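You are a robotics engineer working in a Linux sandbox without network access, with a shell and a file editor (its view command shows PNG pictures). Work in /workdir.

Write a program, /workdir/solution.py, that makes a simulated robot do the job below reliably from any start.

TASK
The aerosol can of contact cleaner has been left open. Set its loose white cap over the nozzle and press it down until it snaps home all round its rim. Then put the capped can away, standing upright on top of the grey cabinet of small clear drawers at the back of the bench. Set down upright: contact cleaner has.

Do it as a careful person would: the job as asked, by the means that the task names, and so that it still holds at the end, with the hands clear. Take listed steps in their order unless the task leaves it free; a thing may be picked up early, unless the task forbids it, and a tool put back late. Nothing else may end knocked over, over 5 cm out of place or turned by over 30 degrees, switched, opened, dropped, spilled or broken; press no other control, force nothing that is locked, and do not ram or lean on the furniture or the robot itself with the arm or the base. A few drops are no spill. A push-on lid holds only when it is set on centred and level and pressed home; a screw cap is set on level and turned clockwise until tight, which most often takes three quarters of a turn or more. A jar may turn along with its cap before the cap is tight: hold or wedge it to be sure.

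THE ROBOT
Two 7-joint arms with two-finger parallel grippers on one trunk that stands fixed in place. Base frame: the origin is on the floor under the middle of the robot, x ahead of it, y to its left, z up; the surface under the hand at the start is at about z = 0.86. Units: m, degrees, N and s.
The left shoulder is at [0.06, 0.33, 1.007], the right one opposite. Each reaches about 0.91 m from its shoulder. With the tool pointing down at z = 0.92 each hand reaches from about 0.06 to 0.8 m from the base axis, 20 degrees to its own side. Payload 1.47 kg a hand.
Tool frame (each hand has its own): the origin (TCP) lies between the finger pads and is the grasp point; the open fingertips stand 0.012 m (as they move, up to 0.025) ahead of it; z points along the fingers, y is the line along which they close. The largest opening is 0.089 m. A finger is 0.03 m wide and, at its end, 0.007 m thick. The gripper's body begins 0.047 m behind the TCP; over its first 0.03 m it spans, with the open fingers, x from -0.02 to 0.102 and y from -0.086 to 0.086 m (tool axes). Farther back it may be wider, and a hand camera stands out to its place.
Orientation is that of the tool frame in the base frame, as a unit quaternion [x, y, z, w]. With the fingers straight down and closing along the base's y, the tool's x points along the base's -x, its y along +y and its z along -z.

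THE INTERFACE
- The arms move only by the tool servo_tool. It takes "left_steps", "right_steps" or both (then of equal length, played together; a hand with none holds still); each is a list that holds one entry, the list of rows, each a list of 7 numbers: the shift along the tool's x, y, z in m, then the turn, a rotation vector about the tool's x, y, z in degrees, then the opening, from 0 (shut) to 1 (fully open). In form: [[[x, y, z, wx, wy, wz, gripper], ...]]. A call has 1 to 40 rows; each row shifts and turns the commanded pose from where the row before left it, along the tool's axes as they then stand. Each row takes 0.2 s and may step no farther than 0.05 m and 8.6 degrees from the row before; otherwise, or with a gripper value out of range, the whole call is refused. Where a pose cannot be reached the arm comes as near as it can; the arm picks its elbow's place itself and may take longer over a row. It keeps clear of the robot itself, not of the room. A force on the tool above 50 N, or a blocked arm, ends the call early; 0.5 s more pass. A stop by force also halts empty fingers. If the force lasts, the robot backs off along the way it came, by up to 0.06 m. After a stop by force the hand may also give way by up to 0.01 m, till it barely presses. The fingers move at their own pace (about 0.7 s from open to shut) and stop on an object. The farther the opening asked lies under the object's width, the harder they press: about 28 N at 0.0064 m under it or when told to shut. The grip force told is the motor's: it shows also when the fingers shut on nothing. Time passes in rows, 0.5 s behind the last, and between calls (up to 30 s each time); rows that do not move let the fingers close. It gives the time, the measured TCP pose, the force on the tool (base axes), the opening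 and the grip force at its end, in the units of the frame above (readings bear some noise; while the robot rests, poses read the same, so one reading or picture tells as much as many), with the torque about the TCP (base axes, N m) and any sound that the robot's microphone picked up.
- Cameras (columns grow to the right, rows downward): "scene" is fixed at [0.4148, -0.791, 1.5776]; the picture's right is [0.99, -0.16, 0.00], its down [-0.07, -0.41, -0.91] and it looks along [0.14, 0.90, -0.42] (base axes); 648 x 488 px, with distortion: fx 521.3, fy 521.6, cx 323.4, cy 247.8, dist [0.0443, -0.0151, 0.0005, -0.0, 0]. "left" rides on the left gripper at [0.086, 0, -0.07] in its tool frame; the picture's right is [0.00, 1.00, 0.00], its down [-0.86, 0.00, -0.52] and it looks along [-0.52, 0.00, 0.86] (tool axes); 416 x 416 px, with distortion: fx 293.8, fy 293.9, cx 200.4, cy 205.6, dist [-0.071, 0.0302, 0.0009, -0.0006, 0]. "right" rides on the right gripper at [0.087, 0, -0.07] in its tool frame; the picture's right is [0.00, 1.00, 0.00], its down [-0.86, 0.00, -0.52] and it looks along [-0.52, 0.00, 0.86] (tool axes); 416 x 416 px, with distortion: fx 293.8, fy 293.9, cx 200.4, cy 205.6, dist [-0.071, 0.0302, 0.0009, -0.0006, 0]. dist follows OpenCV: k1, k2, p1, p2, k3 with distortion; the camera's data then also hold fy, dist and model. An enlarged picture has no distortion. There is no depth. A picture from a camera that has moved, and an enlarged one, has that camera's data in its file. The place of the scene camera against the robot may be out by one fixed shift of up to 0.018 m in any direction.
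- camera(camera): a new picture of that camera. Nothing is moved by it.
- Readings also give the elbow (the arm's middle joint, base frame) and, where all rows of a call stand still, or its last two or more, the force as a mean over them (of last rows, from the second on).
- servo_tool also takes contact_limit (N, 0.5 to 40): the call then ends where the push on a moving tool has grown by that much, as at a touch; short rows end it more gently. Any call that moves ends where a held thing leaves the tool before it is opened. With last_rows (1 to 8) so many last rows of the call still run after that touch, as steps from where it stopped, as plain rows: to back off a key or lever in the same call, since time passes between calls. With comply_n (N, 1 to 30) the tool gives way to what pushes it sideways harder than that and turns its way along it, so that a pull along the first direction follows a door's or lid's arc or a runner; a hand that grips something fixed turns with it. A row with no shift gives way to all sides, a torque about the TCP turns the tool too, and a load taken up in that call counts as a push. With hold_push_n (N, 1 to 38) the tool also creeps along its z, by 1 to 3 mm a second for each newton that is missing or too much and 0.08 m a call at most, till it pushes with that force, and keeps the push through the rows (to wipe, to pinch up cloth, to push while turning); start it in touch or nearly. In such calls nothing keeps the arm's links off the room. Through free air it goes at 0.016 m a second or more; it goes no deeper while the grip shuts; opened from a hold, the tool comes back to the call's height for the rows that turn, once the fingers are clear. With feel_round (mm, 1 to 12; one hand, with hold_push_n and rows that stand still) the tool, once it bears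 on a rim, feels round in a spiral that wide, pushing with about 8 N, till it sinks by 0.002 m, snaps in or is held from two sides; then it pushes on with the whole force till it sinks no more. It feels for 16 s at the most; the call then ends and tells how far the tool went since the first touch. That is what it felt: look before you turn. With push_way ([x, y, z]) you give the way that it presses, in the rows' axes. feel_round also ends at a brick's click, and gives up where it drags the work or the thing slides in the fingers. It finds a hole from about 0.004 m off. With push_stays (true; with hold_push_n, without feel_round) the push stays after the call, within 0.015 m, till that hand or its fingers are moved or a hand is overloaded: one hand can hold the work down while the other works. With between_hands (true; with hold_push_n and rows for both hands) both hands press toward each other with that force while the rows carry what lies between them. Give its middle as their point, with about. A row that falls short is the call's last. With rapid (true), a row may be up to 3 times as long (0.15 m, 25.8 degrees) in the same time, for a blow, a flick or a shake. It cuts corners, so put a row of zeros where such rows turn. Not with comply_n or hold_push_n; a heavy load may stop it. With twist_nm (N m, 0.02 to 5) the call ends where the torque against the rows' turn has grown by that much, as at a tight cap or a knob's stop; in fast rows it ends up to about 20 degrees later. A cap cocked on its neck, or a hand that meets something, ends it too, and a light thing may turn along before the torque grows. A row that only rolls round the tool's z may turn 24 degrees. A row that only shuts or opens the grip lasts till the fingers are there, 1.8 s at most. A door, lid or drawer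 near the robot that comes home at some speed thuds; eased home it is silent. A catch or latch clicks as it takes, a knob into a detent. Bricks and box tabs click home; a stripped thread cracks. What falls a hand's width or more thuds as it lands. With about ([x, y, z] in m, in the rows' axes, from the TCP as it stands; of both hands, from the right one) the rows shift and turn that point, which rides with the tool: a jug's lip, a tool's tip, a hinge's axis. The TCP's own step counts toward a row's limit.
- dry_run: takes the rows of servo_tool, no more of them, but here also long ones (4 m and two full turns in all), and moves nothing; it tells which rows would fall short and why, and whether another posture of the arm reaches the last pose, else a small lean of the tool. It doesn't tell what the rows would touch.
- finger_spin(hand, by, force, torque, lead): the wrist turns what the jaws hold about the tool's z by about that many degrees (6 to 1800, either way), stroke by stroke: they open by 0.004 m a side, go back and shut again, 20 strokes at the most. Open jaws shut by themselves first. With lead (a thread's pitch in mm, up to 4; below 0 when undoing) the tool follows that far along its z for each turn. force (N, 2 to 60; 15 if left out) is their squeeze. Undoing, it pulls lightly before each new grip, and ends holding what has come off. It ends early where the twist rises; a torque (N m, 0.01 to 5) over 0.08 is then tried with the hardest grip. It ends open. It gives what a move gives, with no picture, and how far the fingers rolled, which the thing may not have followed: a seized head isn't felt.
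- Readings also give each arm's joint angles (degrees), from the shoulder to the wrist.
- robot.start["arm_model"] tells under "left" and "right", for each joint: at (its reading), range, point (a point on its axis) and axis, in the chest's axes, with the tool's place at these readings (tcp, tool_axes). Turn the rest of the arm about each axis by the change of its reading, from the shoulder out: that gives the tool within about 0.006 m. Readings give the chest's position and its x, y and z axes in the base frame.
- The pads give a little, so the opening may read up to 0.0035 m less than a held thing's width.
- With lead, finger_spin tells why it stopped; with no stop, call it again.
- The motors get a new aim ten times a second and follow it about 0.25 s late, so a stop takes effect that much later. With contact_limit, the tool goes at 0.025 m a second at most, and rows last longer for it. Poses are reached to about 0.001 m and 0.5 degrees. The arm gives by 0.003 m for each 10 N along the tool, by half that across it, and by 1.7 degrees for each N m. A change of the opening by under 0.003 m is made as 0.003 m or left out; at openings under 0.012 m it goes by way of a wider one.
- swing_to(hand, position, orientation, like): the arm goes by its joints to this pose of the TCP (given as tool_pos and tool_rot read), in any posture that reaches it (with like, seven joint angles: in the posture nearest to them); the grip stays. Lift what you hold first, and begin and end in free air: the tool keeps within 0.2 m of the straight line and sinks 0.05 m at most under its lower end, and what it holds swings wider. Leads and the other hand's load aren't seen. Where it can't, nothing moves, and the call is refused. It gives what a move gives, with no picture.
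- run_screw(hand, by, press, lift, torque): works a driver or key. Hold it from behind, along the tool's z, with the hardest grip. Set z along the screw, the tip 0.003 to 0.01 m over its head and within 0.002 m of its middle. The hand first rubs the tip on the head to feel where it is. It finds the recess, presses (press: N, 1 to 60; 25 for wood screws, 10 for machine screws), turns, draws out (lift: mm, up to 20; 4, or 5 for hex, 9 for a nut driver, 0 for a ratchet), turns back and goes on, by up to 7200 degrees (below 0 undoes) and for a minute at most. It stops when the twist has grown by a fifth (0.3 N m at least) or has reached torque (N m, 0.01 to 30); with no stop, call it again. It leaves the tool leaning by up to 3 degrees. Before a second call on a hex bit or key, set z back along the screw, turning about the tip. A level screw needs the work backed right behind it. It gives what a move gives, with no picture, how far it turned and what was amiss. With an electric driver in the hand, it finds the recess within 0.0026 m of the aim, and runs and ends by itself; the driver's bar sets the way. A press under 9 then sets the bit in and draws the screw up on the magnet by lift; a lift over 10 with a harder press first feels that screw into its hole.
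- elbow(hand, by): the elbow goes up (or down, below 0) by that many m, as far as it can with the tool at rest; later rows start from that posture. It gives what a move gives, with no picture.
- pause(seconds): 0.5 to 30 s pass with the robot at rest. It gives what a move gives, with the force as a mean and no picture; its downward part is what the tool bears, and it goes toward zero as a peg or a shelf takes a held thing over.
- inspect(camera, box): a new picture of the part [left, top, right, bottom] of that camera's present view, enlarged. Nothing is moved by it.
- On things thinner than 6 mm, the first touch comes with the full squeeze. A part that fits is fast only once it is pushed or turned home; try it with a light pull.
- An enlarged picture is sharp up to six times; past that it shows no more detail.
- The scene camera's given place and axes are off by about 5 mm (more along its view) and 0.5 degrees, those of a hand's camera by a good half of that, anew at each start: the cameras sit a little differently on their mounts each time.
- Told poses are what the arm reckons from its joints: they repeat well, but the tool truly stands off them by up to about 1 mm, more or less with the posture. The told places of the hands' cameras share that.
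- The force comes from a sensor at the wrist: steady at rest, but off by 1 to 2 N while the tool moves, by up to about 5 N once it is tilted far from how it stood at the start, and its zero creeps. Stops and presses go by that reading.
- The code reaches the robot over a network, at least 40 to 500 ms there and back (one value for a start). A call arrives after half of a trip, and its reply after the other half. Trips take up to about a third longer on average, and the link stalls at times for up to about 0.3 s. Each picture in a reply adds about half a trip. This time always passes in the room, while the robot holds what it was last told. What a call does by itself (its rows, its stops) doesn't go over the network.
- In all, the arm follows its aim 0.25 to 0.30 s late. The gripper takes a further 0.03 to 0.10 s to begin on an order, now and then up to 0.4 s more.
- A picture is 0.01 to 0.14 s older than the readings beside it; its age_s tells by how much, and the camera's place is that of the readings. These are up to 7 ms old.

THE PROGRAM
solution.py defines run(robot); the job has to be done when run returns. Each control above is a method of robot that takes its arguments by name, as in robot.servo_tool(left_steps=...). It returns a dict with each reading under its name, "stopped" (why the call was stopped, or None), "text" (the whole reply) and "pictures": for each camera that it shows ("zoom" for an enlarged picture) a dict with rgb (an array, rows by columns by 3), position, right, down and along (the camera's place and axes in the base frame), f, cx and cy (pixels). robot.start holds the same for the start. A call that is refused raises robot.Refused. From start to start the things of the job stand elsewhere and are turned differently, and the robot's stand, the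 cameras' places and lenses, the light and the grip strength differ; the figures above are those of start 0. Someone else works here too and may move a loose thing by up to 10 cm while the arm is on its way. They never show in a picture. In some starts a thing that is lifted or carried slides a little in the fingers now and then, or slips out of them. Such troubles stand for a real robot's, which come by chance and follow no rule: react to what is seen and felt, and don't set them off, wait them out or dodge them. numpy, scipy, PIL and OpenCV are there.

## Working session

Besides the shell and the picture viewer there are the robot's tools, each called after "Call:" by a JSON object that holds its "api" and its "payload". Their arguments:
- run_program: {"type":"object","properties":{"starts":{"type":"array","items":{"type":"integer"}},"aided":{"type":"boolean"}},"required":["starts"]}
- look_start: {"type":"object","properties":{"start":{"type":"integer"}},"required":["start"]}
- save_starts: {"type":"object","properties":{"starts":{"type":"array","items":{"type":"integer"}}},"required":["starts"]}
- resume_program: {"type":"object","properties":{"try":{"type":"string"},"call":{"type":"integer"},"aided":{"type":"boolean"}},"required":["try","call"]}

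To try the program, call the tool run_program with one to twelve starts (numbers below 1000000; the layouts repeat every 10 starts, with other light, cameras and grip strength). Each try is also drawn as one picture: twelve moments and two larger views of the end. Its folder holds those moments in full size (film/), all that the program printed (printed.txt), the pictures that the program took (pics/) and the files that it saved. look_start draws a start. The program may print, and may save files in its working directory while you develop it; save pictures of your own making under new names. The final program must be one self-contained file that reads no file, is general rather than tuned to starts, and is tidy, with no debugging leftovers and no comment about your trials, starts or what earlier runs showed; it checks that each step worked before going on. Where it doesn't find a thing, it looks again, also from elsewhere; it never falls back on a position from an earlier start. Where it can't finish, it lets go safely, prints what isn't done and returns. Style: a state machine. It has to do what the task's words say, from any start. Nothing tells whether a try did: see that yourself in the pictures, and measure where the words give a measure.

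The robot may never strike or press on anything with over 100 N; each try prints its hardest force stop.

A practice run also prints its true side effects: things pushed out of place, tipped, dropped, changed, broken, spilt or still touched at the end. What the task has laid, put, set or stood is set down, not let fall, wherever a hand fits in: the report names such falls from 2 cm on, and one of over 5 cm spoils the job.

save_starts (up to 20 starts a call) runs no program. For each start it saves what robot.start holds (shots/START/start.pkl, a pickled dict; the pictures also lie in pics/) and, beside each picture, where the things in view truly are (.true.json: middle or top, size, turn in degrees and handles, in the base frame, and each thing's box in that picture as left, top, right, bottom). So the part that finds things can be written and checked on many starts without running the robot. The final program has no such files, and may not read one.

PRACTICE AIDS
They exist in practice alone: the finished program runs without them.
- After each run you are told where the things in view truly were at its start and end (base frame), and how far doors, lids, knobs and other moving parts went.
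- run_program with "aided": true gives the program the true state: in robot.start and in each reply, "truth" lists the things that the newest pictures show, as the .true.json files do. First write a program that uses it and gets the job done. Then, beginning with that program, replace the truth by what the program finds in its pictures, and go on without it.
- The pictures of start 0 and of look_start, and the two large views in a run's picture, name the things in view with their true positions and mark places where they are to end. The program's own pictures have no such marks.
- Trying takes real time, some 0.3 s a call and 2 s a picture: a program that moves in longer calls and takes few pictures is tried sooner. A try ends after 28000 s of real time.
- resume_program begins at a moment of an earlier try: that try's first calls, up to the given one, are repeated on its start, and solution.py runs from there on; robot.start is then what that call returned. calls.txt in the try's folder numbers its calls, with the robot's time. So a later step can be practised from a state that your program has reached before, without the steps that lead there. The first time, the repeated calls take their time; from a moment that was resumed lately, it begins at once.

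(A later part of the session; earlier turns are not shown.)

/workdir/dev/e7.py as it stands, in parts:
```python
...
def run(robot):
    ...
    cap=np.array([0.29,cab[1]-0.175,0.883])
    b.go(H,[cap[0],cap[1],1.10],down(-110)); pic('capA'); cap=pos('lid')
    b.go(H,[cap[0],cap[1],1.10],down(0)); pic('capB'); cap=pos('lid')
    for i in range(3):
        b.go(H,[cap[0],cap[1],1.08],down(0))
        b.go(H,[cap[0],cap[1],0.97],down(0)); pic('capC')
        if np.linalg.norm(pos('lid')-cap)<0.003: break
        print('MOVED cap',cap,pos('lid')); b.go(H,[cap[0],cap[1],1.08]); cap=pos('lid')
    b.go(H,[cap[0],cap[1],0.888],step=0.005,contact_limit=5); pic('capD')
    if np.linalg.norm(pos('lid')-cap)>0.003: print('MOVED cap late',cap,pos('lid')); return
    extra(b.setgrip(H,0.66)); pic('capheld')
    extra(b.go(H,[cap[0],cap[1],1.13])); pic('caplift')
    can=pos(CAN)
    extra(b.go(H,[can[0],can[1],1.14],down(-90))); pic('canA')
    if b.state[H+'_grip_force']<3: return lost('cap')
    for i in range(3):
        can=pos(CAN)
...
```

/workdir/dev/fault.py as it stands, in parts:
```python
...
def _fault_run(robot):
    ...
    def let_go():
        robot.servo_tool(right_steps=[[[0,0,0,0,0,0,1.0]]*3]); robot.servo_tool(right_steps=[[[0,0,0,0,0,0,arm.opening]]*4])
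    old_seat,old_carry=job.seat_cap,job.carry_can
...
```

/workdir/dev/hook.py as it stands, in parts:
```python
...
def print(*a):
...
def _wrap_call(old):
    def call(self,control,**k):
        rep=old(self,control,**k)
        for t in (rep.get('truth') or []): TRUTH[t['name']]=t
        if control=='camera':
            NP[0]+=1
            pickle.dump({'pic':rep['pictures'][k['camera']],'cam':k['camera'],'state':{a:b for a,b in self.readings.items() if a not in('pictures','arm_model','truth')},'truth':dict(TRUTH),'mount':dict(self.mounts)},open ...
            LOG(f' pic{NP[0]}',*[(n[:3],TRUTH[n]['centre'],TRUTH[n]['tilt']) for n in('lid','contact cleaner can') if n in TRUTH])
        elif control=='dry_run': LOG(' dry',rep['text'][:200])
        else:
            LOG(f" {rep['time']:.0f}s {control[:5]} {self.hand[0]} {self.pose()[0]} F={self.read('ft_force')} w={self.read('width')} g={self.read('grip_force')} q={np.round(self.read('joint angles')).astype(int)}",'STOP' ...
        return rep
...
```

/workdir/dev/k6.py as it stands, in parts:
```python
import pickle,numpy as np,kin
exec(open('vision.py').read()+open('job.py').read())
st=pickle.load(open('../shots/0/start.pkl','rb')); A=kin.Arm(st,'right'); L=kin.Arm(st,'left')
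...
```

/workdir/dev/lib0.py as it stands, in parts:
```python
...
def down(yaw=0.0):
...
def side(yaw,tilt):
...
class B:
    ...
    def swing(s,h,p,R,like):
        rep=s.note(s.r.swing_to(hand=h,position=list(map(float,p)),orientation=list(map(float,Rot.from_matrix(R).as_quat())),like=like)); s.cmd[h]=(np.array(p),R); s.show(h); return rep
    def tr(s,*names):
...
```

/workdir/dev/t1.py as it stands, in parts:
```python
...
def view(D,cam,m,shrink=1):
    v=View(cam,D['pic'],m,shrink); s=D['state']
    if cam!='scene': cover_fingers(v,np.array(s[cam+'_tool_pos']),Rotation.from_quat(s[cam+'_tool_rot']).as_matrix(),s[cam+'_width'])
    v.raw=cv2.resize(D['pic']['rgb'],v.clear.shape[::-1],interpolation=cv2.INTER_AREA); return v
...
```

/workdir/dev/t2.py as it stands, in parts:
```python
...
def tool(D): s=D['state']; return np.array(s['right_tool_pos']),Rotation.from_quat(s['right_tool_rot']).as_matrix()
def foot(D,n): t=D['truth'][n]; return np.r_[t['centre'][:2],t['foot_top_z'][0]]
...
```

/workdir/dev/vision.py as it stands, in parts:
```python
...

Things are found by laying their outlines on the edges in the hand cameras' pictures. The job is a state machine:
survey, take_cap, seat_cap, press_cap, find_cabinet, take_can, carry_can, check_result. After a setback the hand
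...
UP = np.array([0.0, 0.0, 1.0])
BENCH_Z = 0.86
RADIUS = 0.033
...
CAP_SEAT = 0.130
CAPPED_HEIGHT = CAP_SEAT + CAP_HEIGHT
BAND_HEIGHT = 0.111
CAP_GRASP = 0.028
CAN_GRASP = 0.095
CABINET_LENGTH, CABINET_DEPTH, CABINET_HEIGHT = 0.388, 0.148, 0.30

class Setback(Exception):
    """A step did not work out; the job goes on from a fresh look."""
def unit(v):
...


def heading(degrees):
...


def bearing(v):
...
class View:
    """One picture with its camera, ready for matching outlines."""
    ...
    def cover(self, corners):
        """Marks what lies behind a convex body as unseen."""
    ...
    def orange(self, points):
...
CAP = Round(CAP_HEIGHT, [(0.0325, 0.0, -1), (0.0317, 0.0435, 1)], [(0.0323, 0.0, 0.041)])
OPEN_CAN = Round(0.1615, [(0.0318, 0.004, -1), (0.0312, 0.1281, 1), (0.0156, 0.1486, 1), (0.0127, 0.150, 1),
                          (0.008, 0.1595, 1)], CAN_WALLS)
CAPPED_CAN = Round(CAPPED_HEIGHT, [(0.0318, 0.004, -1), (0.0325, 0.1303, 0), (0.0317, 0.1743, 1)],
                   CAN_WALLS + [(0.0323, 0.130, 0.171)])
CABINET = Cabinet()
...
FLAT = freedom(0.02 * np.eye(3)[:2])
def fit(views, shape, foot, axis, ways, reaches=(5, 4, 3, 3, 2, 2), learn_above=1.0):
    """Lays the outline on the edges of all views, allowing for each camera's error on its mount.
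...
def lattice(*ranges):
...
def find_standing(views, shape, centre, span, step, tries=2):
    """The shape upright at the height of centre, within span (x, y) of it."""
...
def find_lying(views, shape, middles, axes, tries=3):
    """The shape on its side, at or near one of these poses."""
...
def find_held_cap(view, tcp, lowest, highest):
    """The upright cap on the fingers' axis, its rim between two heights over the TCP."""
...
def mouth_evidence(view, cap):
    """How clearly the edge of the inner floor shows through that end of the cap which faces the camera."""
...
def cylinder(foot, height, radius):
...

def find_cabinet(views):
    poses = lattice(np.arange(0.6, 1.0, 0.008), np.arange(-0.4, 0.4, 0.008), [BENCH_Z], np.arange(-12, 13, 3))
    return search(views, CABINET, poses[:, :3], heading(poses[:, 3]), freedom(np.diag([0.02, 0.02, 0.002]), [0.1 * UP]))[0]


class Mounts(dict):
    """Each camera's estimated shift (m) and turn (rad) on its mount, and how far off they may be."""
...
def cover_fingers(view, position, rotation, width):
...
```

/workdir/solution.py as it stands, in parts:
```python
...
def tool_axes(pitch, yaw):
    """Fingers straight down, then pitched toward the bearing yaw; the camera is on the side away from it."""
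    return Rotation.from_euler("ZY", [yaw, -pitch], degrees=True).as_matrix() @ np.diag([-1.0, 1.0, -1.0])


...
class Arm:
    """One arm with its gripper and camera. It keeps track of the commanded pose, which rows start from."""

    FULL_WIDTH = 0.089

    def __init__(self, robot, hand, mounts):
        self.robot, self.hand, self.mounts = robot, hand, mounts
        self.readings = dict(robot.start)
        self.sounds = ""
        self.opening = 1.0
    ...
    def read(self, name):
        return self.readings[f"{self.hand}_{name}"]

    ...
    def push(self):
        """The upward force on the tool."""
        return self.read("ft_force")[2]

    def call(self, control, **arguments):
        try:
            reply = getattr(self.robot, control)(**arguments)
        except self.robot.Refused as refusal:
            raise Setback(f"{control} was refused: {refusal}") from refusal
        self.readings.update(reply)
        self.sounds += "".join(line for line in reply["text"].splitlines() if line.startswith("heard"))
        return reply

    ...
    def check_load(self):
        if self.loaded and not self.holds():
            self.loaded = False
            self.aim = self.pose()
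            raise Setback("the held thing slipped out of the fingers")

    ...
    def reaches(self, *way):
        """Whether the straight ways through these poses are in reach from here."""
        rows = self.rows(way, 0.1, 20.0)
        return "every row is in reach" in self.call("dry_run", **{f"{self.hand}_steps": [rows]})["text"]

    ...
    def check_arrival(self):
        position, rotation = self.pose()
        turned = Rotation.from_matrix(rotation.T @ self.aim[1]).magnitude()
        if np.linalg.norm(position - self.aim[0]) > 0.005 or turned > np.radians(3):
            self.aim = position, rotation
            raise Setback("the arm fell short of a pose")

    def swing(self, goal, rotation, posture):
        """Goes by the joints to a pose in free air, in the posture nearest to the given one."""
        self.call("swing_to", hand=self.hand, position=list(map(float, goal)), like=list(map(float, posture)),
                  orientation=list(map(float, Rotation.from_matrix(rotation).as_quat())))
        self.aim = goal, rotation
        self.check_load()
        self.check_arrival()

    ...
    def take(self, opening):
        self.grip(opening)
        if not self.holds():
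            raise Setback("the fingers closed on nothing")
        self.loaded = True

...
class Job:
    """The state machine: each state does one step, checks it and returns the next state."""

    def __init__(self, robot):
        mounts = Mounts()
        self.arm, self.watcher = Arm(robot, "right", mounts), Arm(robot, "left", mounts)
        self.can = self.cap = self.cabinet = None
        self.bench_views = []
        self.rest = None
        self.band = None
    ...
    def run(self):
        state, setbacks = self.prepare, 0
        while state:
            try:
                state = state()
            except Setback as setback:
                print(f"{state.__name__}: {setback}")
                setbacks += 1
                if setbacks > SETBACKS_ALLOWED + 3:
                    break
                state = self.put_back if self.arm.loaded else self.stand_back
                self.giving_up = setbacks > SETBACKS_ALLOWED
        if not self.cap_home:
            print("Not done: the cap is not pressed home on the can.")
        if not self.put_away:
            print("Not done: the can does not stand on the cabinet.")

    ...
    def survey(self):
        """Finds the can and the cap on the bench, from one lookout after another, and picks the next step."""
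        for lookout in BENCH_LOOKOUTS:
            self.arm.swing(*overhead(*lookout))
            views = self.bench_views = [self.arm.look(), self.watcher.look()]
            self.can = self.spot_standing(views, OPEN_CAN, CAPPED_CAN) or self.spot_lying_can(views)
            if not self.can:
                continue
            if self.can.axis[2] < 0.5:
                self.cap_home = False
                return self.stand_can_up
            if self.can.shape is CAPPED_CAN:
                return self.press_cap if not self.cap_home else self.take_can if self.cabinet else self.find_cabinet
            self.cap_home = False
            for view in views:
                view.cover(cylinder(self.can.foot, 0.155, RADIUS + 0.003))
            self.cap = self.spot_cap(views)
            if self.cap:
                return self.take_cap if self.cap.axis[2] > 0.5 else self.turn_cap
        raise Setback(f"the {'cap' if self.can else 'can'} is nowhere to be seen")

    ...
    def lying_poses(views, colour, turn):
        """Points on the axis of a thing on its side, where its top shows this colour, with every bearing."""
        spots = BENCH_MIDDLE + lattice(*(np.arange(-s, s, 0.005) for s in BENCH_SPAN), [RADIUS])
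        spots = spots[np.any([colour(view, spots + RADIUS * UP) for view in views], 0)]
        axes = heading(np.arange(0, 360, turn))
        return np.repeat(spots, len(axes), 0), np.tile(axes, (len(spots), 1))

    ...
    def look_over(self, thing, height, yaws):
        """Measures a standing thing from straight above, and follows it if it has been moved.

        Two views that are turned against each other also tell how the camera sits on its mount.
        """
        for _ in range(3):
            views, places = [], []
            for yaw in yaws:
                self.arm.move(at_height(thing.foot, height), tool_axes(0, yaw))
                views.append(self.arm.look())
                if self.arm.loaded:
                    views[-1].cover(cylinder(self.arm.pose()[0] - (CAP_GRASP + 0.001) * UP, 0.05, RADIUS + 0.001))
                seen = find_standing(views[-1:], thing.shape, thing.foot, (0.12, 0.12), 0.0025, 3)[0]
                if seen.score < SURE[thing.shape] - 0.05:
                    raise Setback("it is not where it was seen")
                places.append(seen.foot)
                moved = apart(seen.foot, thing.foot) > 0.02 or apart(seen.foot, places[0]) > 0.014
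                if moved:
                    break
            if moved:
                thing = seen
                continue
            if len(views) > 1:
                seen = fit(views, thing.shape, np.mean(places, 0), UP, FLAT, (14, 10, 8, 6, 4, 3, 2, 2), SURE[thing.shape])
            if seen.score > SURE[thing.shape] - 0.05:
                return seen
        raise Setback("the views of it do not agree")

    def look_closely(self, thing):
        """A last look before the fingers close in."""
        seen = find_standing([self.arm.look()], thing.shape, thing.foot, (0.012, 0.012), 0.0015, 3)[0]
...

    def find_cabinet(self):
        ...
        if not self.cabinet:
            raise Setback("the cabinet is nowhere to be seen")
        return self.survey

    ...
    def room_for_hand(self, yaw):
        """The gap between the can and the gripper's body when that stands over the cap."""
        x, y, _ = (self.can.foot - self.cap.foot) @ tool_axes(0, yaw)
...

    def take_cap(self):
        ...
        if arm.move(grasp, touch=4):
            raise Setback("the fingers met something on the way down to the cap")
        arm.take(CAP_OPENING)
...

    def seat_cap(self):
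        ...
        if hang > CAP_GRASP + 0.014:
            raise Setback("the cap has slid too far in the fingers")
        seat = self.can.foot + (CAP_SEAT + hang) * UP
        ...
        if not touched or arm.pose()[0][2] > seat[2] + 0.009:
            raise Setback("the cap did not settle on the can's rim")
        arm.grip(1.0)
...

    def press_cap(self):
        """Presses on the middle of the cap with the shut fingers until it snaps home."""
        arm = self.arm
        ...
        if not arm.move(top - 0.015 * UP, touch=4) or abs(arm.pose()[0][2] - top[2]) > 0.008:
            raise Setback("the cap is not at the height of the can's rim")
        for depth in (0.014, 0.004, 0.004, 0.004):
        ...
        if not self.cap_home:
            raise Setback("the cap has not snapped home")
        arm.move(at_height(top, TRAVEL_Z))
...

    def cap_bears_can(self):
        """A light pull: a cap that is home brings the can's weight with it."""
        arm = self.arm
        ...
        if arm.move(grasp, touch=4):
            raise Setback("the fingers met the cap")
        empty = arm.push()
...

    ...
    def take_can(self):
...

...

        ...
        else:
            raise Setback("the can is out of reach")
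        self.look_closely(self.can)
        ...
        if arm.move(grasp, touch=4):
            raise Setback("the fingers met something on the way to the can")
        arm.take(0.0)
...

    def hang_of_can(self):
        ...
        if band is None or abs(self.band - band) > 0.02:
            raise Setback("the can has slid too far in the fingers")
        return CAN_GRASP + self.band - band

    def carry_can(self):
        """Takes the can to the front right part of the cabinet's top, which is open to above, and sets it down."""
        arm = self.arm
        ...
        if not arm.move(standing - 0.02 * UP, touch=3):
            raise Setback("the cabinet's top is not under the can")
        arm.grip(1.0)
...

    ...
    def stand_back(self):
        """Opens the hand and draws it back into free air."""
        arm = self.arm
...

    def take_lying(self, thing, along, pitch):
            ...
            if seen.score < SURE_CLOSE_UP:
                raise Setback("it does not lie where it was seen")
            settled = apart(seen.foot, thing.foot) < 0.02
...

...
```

```bash
cd /workdir/dev; cat > job.py <<'E'


def tool_axes(pitch, yaw):
    """Fingers straight down, then pitched toward the bearing yaw; the camera is on the side away from it."""
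    return Rotation.from_euler("ZY", [yaw, -pitch], degrees=True).as_matrix() @ np.diag([-1.0, 1.0, -1.0])


def level_way(rotation):
    """The level direction in which the fingers point."""
    return unit(at_height(rotation[:, 2], 0.0))


def wrapped(degrees):
    return (degrees + 180.0) % 360.0 - 180.0


def at_height(point, z):
    return np.array([point[0], point[1], z])


def apart(a, b):
    return float(np.linalg.norm((a - b)[:2]))


class Arm:
    """One arm with its gripper and camera. It keeps track of the commanded pose, which rows start from."""

    FULL_WIDTH = 0.089
    OVERHEAD_REACH = 0.585

    def __init__(self, robot, hand, mounts):
        self.robot, self.hand, self.mounts = robot, hand, mounts
        self.mirror = 1 if hand == "right" else -1
        self.shoulder = np.array([0.06, -0.33 * self.mirror, 1.007])
        self.readings = dict(robot.start)
        self.sounds = ""
        self.opening = 1.0
        self.loaded = False
        self.aim = self.pose()

    def read(self, name):
        return self.readings[f"{self.hand}_{name}"]

    def pose(self):
        return np.array(self.read("tool_pos")), Rotation.from_quat(self.read("tool_rot")).as_matrix()

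    def push(self):
        """The upward force on the tool."""
        return self.read("ft_force")[2]

    def overhead(self, goal, pitch, yaw):
        """A pose with the fingers down, and a posture for it with the elbow up."""
        goal = np.array(goal, float)
        toward = self.mirror * bearing(goal - self.shoulder)
        roll = np.clip(wrapped(toward - 180 - self.mirror * yaw), -165, 165)
        return goal, tool_axes(pitch, yaw), [toward, 0, 0, 80, 0, 105 - pitch, roll]

    def from_the_side(self, goal, slope, veer=0.0):
        """A pose with the fingers sloping down from level and the camera on top, and a posture for it."""
        reach = at_height(goal - self.shoulder, 0.0)
        inward = np.interp(np.linalg.norm(reach), [0.3, 0.5, 0.65], [65, 50, 25]) + veer
        toward = bearing(reach) + self.mirror * inward
        posture = [self.mirror * bearing(reach - 0.33 * heading(toward)), 0, 0, 140, 80, 85, -135]
        return goal, tool_axes(slope - 90, toward + 180), posture

    def within_reach(self, point):
        """The nearest point to the given one that the hand can look down from."""
        distance = apart(point, self.shoulder)
        return point + at_height(self.shoulder - point, 0.0) * max(1 - self.OVERHEAD_REACH / distance, 0.0)

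    def call(self, control, **arguments):
        try:
            reply = getattr(self.robot, control)(**arguments)
        except self.robot.Refused as refusal:
            raise Setback(f"{control} was refused: {refusal}") from refusal
        self.readings.update(reply)
        self.sounds += "".join(line for line in reply["text"].splitlines() if line.startswith("heard"))
        return reply

    def holds(self):
        return self.read("grip_force") > 3.0 and self.read("width") > max(self.opening * self.FULL_WIDTH + 0.001, 0.05)

    def check_load(self):
        if self.loaded and not self.holds():
            self.loaded = False
            self.aim = self.pose()
            raise Setback("the held thing slipped out of the fingers")

    def check_arrival(self):
        position, rotation = self.pose()
        turned = Rotation.from_matrix(rotation.T @ self.aim[1]).magnitude()
        if np.linalg.norm(position - self.aim[0]) > 0.005 or turned > np.radians(3):
            self.aim = position, rotation
            raise Setback("the arm fell short of a pose")

    def rows(self, way, step, turn):
        """Rows that go straight through each pose of the way in turn."""
        position, rotation = self.aim
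        rows = []
        for goal, goal_rotation in way:
            spin = Rotation.from_matrix(rotation.T @ goal_rotation).as_rotvec(degrees=True)
            count = int(np.ceil(max(1, np.linalg.norm(goal - position) / step, np.linalg.norm(spin) / turn)))
            for _ in range(count):
                rows.append([*(rotation.T @ (goal - position) / count).tolist(), *(spin / count).tolist(), self.opening])
                rotation = rotation @ Rotation.from_rotvec(spin / count, degrees=True).as_matrix()
            position = goal
        return rows

    def reaches(self, *way):
        rows = self.rows(way, 0.1, 20.0)
        return "every row is in reach" in self.call("dry_run", **{f"{self.hand}_steps": [rows]})["text"]

    def follow(self, *way, step=0.045, touch=None, pressing=False):
        """Goes through some poses. With touch (N), it ends at a contact and tells whether there was one."""
        rows = self.rows(way, 0.004 if touch else step, 8.0)
        options = {"contact_limit": touch} if touch else {}
        for first in range(0, len(rows), 40):
            stopped = self.call("servo_tool", **{f"{self.hand}_steps": [rows[first:first + 40]]}, **options)["stopped"]
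            self.check_load()
            if stopped and touch:
                self.aim = self.pose()[0], way[-1][1]
                return True
            if stopped:
                self.aim = self.pose()
                raise Setback(stopped)
        self.aim = way[-1]
        if not pressing:
            self.check_arrival()
        return False

    def move(self, goal, rotation=None, **options):
        return self.follow((goal, self.aim[1] if rotation is None else rotation), **options)

    def shift(self, by, **options):
        return self.move(self.aim[0] + by, **options)

    def raised(self, z):
        """The present pose, at this height or above."""
        position, rotation = self.aim
        return at_height(position, max(position[2], z)), rotation

    def swing(self, goal, rotation, posture):
        """Goes by the joints to a pose in free air, in the posture nearest to the given one."""
        self.call("swing_to", hand=self.hand, position=goal.tolist(), like=list(map(float, posture)),
                  orientation=Rotation.from_matrix(rotation).as_quat().tolist())
        self.aim = goal, rotation
        self.check_load()
        self.check_arrival()

    def park(self):
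        """Out of the other arm's way, with the camera on the bench."""
        self.swing(*self.overhead((0.22, -0.40 * self.mirror, 1.24), 15, 68 * self.mirror))

    def grip(self, opening):
        self.opening, self.loaded = opening, False
        self.call("servo_tool", **{f"{self.hand}_steps": [[[0, 0, 0, 0, 0, 0, opening]] * 3]})

    def take(self, opening):
        self.grip(opening)
        if not self.holds():
            raise Setback("the fingers closed on nothing")
        self.loaded = True

    def look(self, shrink=1):
        view = View(self.hand, self.call("camera", camera=self.hand)["pictures"][self.hand], self.mounts, shrink)
        cover_fingers(view, *self.pose(), self.read("width"))
        return view


BENCH_LOOKOUTS = [((0.29, -0.08, 1.31), -8, 10), ((0.45, -0.08, 1.22), -5, 0), ((0.35, -0.35, 1.25), -10, -20),
                  ((0.40, 0.14, 1.24), 0, 15), ((0.27, 0.40, 1.22), -5, -60)]
CABINET_LOOKOUTS = [((0.45, -0.02, 1.31), 35, 0), ((0.42, -0.16, 1.32), 38, 10), ((0.38, -0.30, 1.28), 40, 10)]
TRAVEL_Z = 1.20
OVER_CAN_Z = BENCH_Z + 0.225
HIGHEST_AT_CABINET = 1.32
CAP_GRASP, CAN_GRASP = 0.028, 0.095
CAP_OPENING = 0.66
CAN_SLOPE = 5
CAP_TURN = 15, 28
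PRESS_FORCE = 22
SAME_SETBACK_LIMIT = 6

SURE = {CAP: 0.60, OPEN_CAN: 0.46, CAPPED_CAN: 0.46, CABINET: 0.38}
SURE_CLOSE_UP = 0.38
SURE_OF_MOUTH = 0.28


def surest(sightings):
    best = max(sightings, key=lambda sighting: sighting.score - SURE[sighting.shape], default=None)
    return best if best and best.score > SURE[best.shape] else None


def stands(thing):
    return abs(thing.axis[2]) > 0.5


def reversed_ends(thing):
    return thing._replace(foot=thing.foot + thing.shape.height * thing.axis, axis=-thing.axis)


class Survey:
    """The front of the bench as both hand cameras see it from one lookout."""

    SPAN = 0.30, 0.48

    def __init__(self, views, y):
        self.views, self.middle = views, np.array([0.42, y, BENCH_Z])

    def standing(self, shape):
        return find_standing(self.views, shape, self.middle, self.SPAN, 0.006, 4)[0]

    def lying_poses(self, colour, turn):
        """Points on the axis of a thing on its side, where its top shows this colour, with every bearing."""
        spots = self.middle + lattice(*(np.arange(-s, s, 0.005) for s in self.SPAN), [RADIUS])
        spots = spots[np.any([colour(view, spots + RADIUS * UP) for view in self.views], 0)]
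        axes = heading(np.arange(0, 360, turn))
        return np.repeat(spots, len(axes), 0), np.tile(axes, (len(spots), 1))

    def can(self):
        shapes = OPEN_CAN, CAPPED_CAN
        can = surest([self.standing(shape) for shape in shapes])
        bands, axes = self.lying_poses(View.teal, 6)
        if can or not len(axes):
            return can
        feet = bands - BAND_HEIGHT * axes
        return surest([find_lying(self.views, shape, shape.middle(feet, axes), axes)[0] for shape in shapes])

    def cap(self):
        sightings = [self.standing(CAP)]
        middles, axes = self.lying_poses(View.pale, 24)
        if sightings[0].score < SURE[CAP] + 0.1 and len(axes):
            sightings += find_lying(self.views, CAP, middles, axes, 6)
        return surest(sightings)

    def clearance(self, start, end):
        """How far a line on the bench is from the nearest spot that is not seen to be bare."""
        spots = at_height(start, BENCH_Z) + lattice(*[np.arange(-0.3, 0.3, 0.01)] * 2, [0.0])
        taken = spots[~np.any([view.orange(spots) for view in self.views], 0)]
        line = np.linspace(start, end, 8)
        return np.linalg.norm(taken[:, None, :2] - line[:, :2], axis=2).min(initial=0.3)


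class Job:
    """The state machine: each state does one step, checks it and returns the next state."""

    def __init__(self, robot):
        mounts = Mounts()
        self.right, self.left = Arm(robot, "right", mounts), Arm(robot, "left", mounts)
        self.arm, self.watcher = self.left, self.right
        self.can = self.cap = self.cabinet = None
        self.bench = None
        self.rest = None
        self.cap_home = self.put_away = self.giving_up = False

    def run(self):
        state, setbacks = self.survey, Counter()
        while state:
            try:
                state = state()
            except Setback as setback:
                report = f"{state.__name__}: {setback}"
                print(report)
                setbacks[report] += 1
                if setbacks[report] > SAME_SETBACK_LIMIT:
                    break
                self.giving_up |= setbacks[report] == SAME_SETBACK_LIMIT
                state = self.put_back if self.arm.loaded else self.stand_back
        if not self.cap_home:
            print("Not done: the cap is not pressed home on the can.")
        if not self.put_away:
            print("Not done: the can does not stand on the cabinet.")

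    def use(self, arm):
        """Makes this the working arm, and parks the other one."""
        if arm is not self.arm:
            self.arm.park()
            self.arm, self.watcher = arm, self.arm
        return arm

    def use_nearer_arm(self, point):
        return self.use(self.left if point[1] > 0.08 else self.right)

    # ---- finding things

    def survey(self):
        """Finds the can and the cap on the bench, from one lookout after another, and picks the next step."""
        missing = "can"
        for lookout in BENCH_LOOKOUTS:
            arm = self.use_nearer_arm(lookout[0])
            arm.swing(*arm.overhead(*lookout))
            bench = Survey([arm.look(), self.watcher.look()], lookout[0][1] + 0.05 * arm.mirror)
            if lookout is BENCH_LOOKOUTS[0]:
                self.bench = bench
            if missing == "can":
                self.can, self.cap = bench.can(), None
                if not self.can:
                    continue
                self.cap_home &= stands(self.can) and self.can.shape is CAPPED_CAN
                if not stands(self.can):
                    return self.stand_can_up
                if self.can.shape is CAPPED_CAN:
                    return self.step_for_capped_can()
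            missing = "cap"
            for view in bench.views:
                view.cover(cylinder(self.can.foot, 0.155, RADIUS + 0.003))
            self.cap = bench.cap()
            if self.cap:
                return self.step_for_loose_cap()
        if missing == "can" and self.cabinet:
            return self.check_result
        raise Setback(f"the {missing} is nowhere to be seen")

    def out_of_reach(self, thing):
        return apart(thing.foot, self.right.shoulder) > Arm.OVERHEAD_REACH

    def step_for_capped_can(self):
        if self.out_of_reach(self.can):
            return self.move_can
        if not self.cap_home:
            return self.press_cap
        return self.take_can if self.cabinet else self.find_cabinet

    def step_for_loose_cap(self):
        if self.out_of_reach(self.can):
            return self.move_can
        if not stands(self.cap):
            return self.stand_cap_up
        return self.move_cap if self.out_of_reach(self.cap) else self.take_cap

    def look_over(self, thing, height, *yaws):
        """Measures a standing thing from above, and follows it if it has been moved.

        Two views that are turned against each other also tell how the camera sits on its mount.
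        """
        arm = self.arm
        aside = np.zeros(3)
        for _ in range(4):
            views, places = [], []
            for yaw in yaws:
                over = arm.within_reach(at_height(thing.foot + aside, height))
                arm.follow(arm.raised(height), (over, tool_axes(0, yaw)))
                views.append(arm.look())
                if arm.loaded:
                    views[-1].cover(cylinder(arm.pose()[0] - (CAP_GRASP + 0.001) * UP, 0.05, RADIUS + 0.001))
                seen = find_standing(views[-1:], thing.shape, thing.foot, (0.12, 0.12), 0.003, 3)[0]
                places.append(seen.foot)
                sure = seen.score > SURE[thing.shape] - 0.05
                if not sure or apart(seen.foot, thing.foot) > 0.02 or apart(seen.foot, places[0]) > 0.014:
                    break
            else:
                if len(views) > 1:
                    reaches = 14, 10, 8, 6, 4, 3, 2, 2
                    seen = fit(views, thing.shape, np.mean(places, 0), UP, FLAT, reaches, SURE[thing.shape])
                if seen.score > SURE[thing.shape] - 0.05:
                    return seen, views
            if not sure and aside.any():
                break
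            thing, aside = (seen, np.zeros(3)) if sure else (thing, -0.08 * arm.aim[1][:, 0])
        raise Setback("it is not where it was seen")

    def look_closely(self, thing):
        """A last look before the fingers close in."""
        seen = find_standing([self.arm.look()], thing.shape, thing.foot, (0.012, 0.012), 0.0015, 3)[0]
        if seen.score < SURE_CLOSE_UP or apart(seen.foot, thing.foot) > 0.008:
            raise Setback("it has been moved")
        return seen

    def find_cabinet(self):
        arm, views = self.use(self.right), []
        for lookout in CABINET_LOOKOUTS:
            arm.swing(*arm.overhead(*lookout))
            views.append(arm.look())
            self.cabinet = surest([find_drawers(views[-2:])]) if len(views) > 1 else None
            if self.cabinet:
                return self.survey
        raise Setback("the cabinet is nowhere to be seen")

    # ---- capping

    def room_for_hand(self, yaw, front=0.125):
        """The gap between the can and the gripper's body when that stands over the cap."""
        x, y, _ = (self.can.foot - CAP.middle(self.cap.foot, self.cap.axis)) @ tool_axes(0, yaw)
        return np.hypot(max(x - front, -0.065 - x, 0), max(abs(y) - 0.086, 0)) - RADIUS

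    def look_over_cap(self):
        """Measures the standing cap and which way up it is; gives the hand's yaw with the most room for it."""
        arm = self.arm
        toward = bearing(self.cap.foot - arm.shoulder)
        yaws = [toward - arm.mirror * turn for turn in (45, 25, 75, 105, 135, 165, 195, 225)]
        yaw = max(yaws, key=lambda yaw: min(self.room_for_hand(yaw), 0.02))
        other = yaw + arm.mirror * (110 if abs(yaw - toward) > 140 else -110)
        arm.swing(*arm.overhead(arm.within_reach(at_height(self.cap.foot, TRAVEL_Z - 0.06)), 0, other))
        self.cap, views = self.look_over(self.cap, BENCH_Z + 0.24, other, yaw)
        if np.mean([mouth_evidence(view, self.cap) for view in views]) > SURE_OF_MOUTH:
            self.cap = reversed_ends(self.cap)
        return yaw

    def grip_cap(self):
        arm = self.arm
        arm.move(self.cap.foot + 0.11 * UP)
        grasp = self.look_closely(self.cap).foot + CAP_GRASP * UP
        arm.move(at_height(grasp, arm.aim[0][2]))
        if arm.move(grasp, touch=4):
            raise Setback("the fingers met something on the way down to the cap")
        arm.take(CAP_OPENING)
        self.rest = arm.aim

    def take_cap(self):
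        self.use(self.right)
        yaw = self.look_over_cap()
        if self.cap.axis[2] < 0:
            return self.lay_cap_down
        if self.room_for_hand(yaw) < 0.008:
            return self.move_can
        self.grip_cap()
        return self.seat_cap

    def seat_cap(self):
        arm = self.arm
        self.can, _ = self.look_over(self.can, OVER_CAN_Z, bearing(-arm.aim[1][:, 0]))
        tcp = arm.pose()[0]
        hang = tcp[2] - find_held_cap(arm.look(2), tcp, -CAP_GRASP - 0.026, -CAP_GRASP + 0.004).foot[2]
        if hang > CAP_GRASP + 0.014:
            raise Setback("the cap has slid too far in the fingers")
        seat = self.can.foot + (CAP_SEAT + hang) * UP
        arm.move(seat + 0.048 * UP)
        arm.sounds = ""
        if not arm.move(seat - 0.022 * UP, touch=4) or arm.pose()[0][2] > seat[2] + 0.014:
            raise Setback("the cap did not settle on the can's rim")
        arm.grip(1.0)
        self.can = self.can._replace(shape=CAPPED_CAN)
        return self.press_cap

    def press_cap(self):
        """Presses on the middle of the cap with the shut fingers until it snaps home."""
        arm = self.use(self.right)
        self.can, _ = self.look_over(self.can, BENCH_Z + 0.28, -90, 0)
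        top = self.can.foot + (CAPPED_HEIGHT + 0.025) * UP
        arm.grip(0.0)
        arm.move(top + 0.02 * UP)
        unloaded = arm.push()
        if not arm.move(top - 0.015 * UP, touch=4) or abs(arm.pose()[0][2] - top[2]) > 0.008:
            raise Setback("the cap is not at the height of the can's rim")
        for depth in (0.014, 0.004, 0.004, 0.004):
            arm.shift(-depth * UP, step=0.0015, pressing=True)
            if arm.push() - unloaded > PRESS_FORCE:
                break
        arm.move(top + 0.03 * UP, step=0.01)
        arm.grip(1.0)
        self.cap_home = "snap" in arm.sounds or self.cap_bears_can()
        arm.sounds = ""
        if not self.cap_home:
            raise Setback("the cap has not snapped home")
        arm.follow(arm.raised(TRAVEL_Z - 0.06))
        return self.survey if self.cabinet else self.find_cabinet

    def cap_bears_can(self):
        """A light pull: a cap that is home brings the can's weight with it."""
        arm = self.arm
        grasp = self.can.foot + (CAP_SEAT + CAP_GRASP) * UP
        if arm.move(grasp, touch=4):
            raise Setback("the fingers met the cap")
        empty = arm.push()
        arm.take(CAP_OPENING)
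        self.rest = arm.aim
        arm.shift(0.006 * UP, step=0.002)
        arm.call("pause", seconds=0.6)
        weight = empty - arm.push()
        arm.move(grasp - 0.004 * UP, touch=3)
        arm.grip(1.0)
        return weight > 1.0

    # ---- putting the can away

    def grip_can(self):
        """Grips the standing can from the side, coming in over bare bench."""
        arm = self.arm
        grasp = self.can.foot + CAN_GRASP * UP

        def room(pose):
            back = -level_way(pose[1])
            return min(self.bench.clearance(grasp + 0.09 * back, grasp + 0.2 * back), 0.04)

        poses = [arm.from_the_side(grasp, CAN_SLOPE, veer) for veer in (0, -12, -24, 12, -36, 24)]
        for _, rotation, posture in sorted(poses, key=room, reverse=True):
            ready = grasp - 0.12 * level_way(rotation) + 0.04 * UP
            with suppress(Setback):
                arm.swing(at_height(ready, TRAVEL_Z), rotation, posture)
                if arm.reaches((ready, rotation), (grasp, rotation), (grasp + 0.15 * UP, rotation)):
                    break
        else:
            raise Setback("the can is out of reach")
        self.look_closely(self.can)
        arm.move(ready)
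        grasp = self.look_closely(self.can).foot + CAN_GRASP * UP
        if arm.move(grasp, touch=4):
            raise Setback("the fingers met something on the way to the can")
        arm.take(0.0)
        self.rest = arm.aim

    def take_can(self):
        self.use(self.right)
        self.grip_can()
        return self.carry_can

    def carry_can(self):
        """Takes the can to the front right part of the cabinet's top, which is open to above, and sets it down."""
        arm = self.arm
        back = self.cabinet.axis
        place = self.cabinet.foot + CABINET_HEIGHT * UP - 0.015 * back - 0.115 * np.cross(UP, back)
        toward = bearing(place - arm.shoulder) + 20
        rotation, way_in = tool_axes(CAN_SLOPE - 90, toward + 180), heading(toward)
        over = at_height(place, min(place[2] + CAN_GRASP + 0.06, HIGHEST_AT_CABINET))
        arm.follow(arm.raised(BENCH_Z + CAN_GRASP + 0.12), (over - 0.17 * way_in, rotation))
        tcp = arm.pose()[0]
        cap = find_held_cap(arm.look(3), tcp, -0.035, CAP_SEAT - CAN_GRASP + 0.008)
        standing = place + (CAP_SEAT + tcp[2] - cap.foot[2]) * UP
        if standing[2] > over[2] - 0.015:
            raise Setback("the can has slid too far in the fingers")
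        arm.move(over, step=0.03)
        if not arm.move(place + (CAN_GRASP - 0.02) * UP, touch=3):
            raise Setback("the cabinet's top is not under the can")
        arm.grip(1.0)
        arm.shift(-0.14 * way_in, step=0.02)
        return self.check_result

    def check_result(self):
        """Looks for the capped can standing on the cabinet, with the hand drawn back."""
        arm = self.use(self.right)
        top = self.cabinet.foot + CABINET_HEIGHT * UP
        for lookout in RESULT_LOOKOUTS:
            arm.swing(*arm.from_the_side(top + lookout, CAN_SLOPE, -20))
            self.put_away = bool(surest(find_standing([arm.look()], CAPPED_CAN, top, (0.07, 0.19), 0.003)))
            if self.put_away:
                return None
        raise Setback("the can is seen neither on the bench nor on the cabinet")

    # ---- recovering

    def put_back(self):
        """Sets the held thing down by touch where it was taken from."""
        arm = self.arm
        goal, rotation = self.rest
        with suppress(Setback):
            if arm.aim[0][0] > 0.74:
                arm.move(at_height(arm.aim[0] - 0.17 * level_way(arm.aim[1]), HIGHEST_AT_CABINET), step=0.02)
            if apart(arm.aim[0], goal) > 0.01:
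                height = max(goal[2] + 0.2, OVER_CAN_Z + 0.02)
                arm.follow(arm.raised(height), (at_height(goal, height), rotation))
            arm.move(at_height(goal, min(arm.aim[0][2], goal[2] + 0.085)))
        if arm.loaded:
            arm.move(at_height(arm.aim[0], goal[2] - 0.015), touch=3)
        return self.stand_back

    def stand_back(self):
        """Opens the hand and draws it back into free air."""
        arm = self.arm
        arm.grip(1.0)
        position, rotation = arm.aim
        if position[2] < BENCH_Z + 0.2 or position[0] > 0.7:
            arm.shift(-0.1 * unit(rotation[:, 2] * [1, 1, rotation[2, 2] < -0.3]), step=0.02)
        arm.follow(arm.raised(TRAVEL_Z - 0.06))
        return None if self.giving_up else self.survey

    def free_spot(self, height, slope, other):
        """A side pose for standing a thing on the bench, with the most room for it, the hand and the other thing."""
        def room(pose):
            spot, back = pose[0], -level_way(pose[1])
            gaps = [apart(spot + d * back, other.foot) - 0.11 for d in np.arange(0, 0.4, 0.04)] if other else []
            return min(gaps + [self.bench.clearance(spot, spot + 0.1 * back)])

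        spots = lattice(np.arange(0.22, 0.35, 0.03), np.arange(-0.16, 0.17, 0.03), [BENCH_Z + height])
        spots = [spot for spot in spots if max(apart(spot, arm.shoulder) for arm in (self.arm, self.right)) < 0.55]
        return max((self.arm.from_the_side(spot, slope) for spot in spots), key=room)

    def bring(self, goal, rotation, posture, other):
        """Carries the held thing to a pose over the bench, low where the way is free, and sets it down."""
        arm = self.arm
        self.rest = arm.aim
        low = max(goal[2], arm.aim[0][2]) + 0.06
        way = arm.raised(low), (at_height(goal, low), rotation)
        passes = np.linspace(arm.aim[0], goal, 10)
        if (other is None or min(apart(point, other.foot) for point in passes) > 0.22) and arm.reaches(*way):
            arm.follow(*way)
        else:
            arm.follow(arm.raised(BENCH_Z + 0.28))
            arm.swing(at_height(goal, BENCH_Z + 0.30), rotation, posture)
        self.rest = goal, rotation
        return self.put_back

    def move_can(self):
        """Stands the can where it is in reach and leaves room round the cap."""
        self.use(self.left if apart(self.can.foot, self.right.shoulder) > 0.7 else self.right)
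        pose = self.free_spot(CAN_GRASP, CAN_SLOPE, self.cap)
        self.grip_can()
        return self.bring(*pose, None)

    def move_cap(self):
        """Stands the cap where the right hand reaches it."""
        arm = self.use_nearer_arm(self.cap.foot)
        yaw = self.look_over_cap()
        if self.cap.axis[2] < 0:
            return self.lay_cap_down
        if self.room_for_hand(yaw) < 0.008:
            return self.move_can
        spot = self.free_spot(CAP_GRASP, 90, self.can)[0]
        yaws = [bearing(spot - arm.shoulder) - arm.mirror * turn for turn in (45, 90, 135, 180, 225)]
        self.grip_cap()
        self.cap = self.cap._replace(foot=at_height(spot, BENCH_Z))
        return self.bring(*arm.overhead(spot, 0, max(yaws, key=self.room_for_hand)), self.can)

    def measure_lying(self, thing):
        """Measures a thing on its side from above, with the camera toward its top."""
        arm = self.arm
        poses = lattice(*[np.arange(-0.03, 0.031, 0.003)] * 2, [0.0], np.arange(-16, 17, 4))
        for _ in range(3):
            middle = thing.shape.middle(thing.foot, thing.axis)
            over = arm.within_reach(at_height(middle, BENCH_Z + 0.27))
            arm.swing(*arm.overhead(over, 0, bearing(-thing.axis)))
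            views = [arm.look()]
            arm.shift(-0.04 * UP - 0.04 * unit(at_height(over - arm.shoulder, 0.0)))
            views.append(arm.look())
            seen = find_lying(views, thing.shape, middle + poses[:, :3], heading(bearing(thing.axis) + poses[:, 3]))[0]
            if seen.score < SURE_CLOSE_UP:
                break
            if apart(seen.foot, thing.foot) < 0.02:
                return seen
            thing = seen
        raise Setback("it does not lie where it was seen")

    def grip_from_above(self, grasp, pitch, yaw, opening):
        arm = self.arm
        arm.follow((arm.within_reach(grasp + 0.2 * UP), tool_axes(0, yaw)), (grasp + 0.075 * UP, tool_axes(pitch, yaw)))
        if arm.move(grasp, touch=4) and arm.pose()[0][2] > grasp[2] + 0.008:
            raise Setback("the fingers met something on the way down")
        arm.take(opening)

    def stand_can_up(self):
        self.use_nearer_arm(self.can.shape.middle(self.can.foot, self.can.axis))
        pose = self.free_spot(CAN_GRASP, CAN_SLOPE, None)
        can = self.measure_lying(self.can)
        self.grip_from_above(can.foot + CAN_GRASP * can.axis + 0.002 * UP, CAN_SLOPE, bearing(-can.axis), 0.0)
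        return self.bring(*pose, None)

    def quarter_turn(self, grasp, yaw):
        """Turns the cap so that what faces the camera's side of the hand comes to face up."""
        if self.room_for_hand(yaw, 0.16) < 0.012:
            return self.move_can
        pitch, slope = CAP_TURN
        pose = self.free_spot(CAP_GRASP + 0.006, slope, self.can)
        self.grip_from_above(grasp, pitch, yaw, CAP_OPENING)
        return self.bring(*pose, self.can)

    def lay_cap_down(self):
        """A cap that stands on its head is first laid on its side."""
        arm = self.arm
        toward = bearing(self.cap.foot - arm.shoulder)
        yaws = [toward - arm.mirror * turn for turn in (125, 95, 155, 65, 185, 215)]
        yaw = max(yaws, key=lambda yaw: min(self.room_for_hand(yaw, 0.16), 0.02))
        arm.swing(*arm.overhead(arm.within_reach(at_height(self.cap.foot, BENCH_Z + 0.27)), 0, yaw))
        return self.quarter_turn(at_height(self.cap.foot, BENCH_Z + CAP_GRASP), yaw)

    def stand_cap_up(self):
        """Looks into the nearer end of the lying cap to tell its mouth from its top, then stands it up."""
        arm = self.use_nearer_arm(self.cap.foot)
        cap = self.cap if self.cap.axis @ (arm.shoulder - self.cap.foot) > 0 else reversed_ends(self.cap)
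        middle = CAP.middle(cap.foot, cap.axis)
        arm.swing(*arm.overhead(at_height(middle + 0.16 * cap.axis, BENCH_Z + 0.26), 15, bearing(-cap.axis)))
        view = arm.look()
        seen = find_lying([view], CAP, middle + lattice(*[np.arange(-0.012, 0.013, 0.002)] * 2, [0.0]),
                          np.tile(cap.axis, (169, 1)))[0]
        if seen.score < SURE_CLOSE_UP:
            raise Setback("it does not lie where it was seen")
        self.cap = self.measure_lying(reversed_ends(cap) if mouth_evidence(view, seen) > SURE_OF_MOUTH else cap)
        return self.quarter_turn(self.cap.foot + CAP_GRASP * self.cap.axis + 0.002 * UP, bearing(-self.cap.axis))


def run(robot):
    Job(robot).run()
E
python - <<'E'
s=open('vision.py').read()
s=s.replace("CAP_GRASP = 0.028\nCAN_GRASP = 0.095\n","").replace("def find_cabinet(views)","def find_drawers(views)")
open('vision.py','w').write(s)
E
grep -n "CAP_GRASP\|CAN_GRASP" vision.py; grep -n "check_result" -A14 ../runs/011_start30/log.txt | cut -c1-170
```

```text
86:== check_result
87- 116s servo r [ 0.6388 -0.1888  1.3275] F=[0.4, -0.5, 0.6] w=0.0887 g=0.0 q=[-44 -19  46 108 100  32 -89] 
88- pic19 ('lid', [0.845, -0.068, 1.313], 0) ('con', [0.845, -0.068, 1.241], 0)
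89-  see capped 1 [ 0.8495 -0.0643  1.1571] [0. 0. 1.] [0.56, 0.5] 0.1s
```

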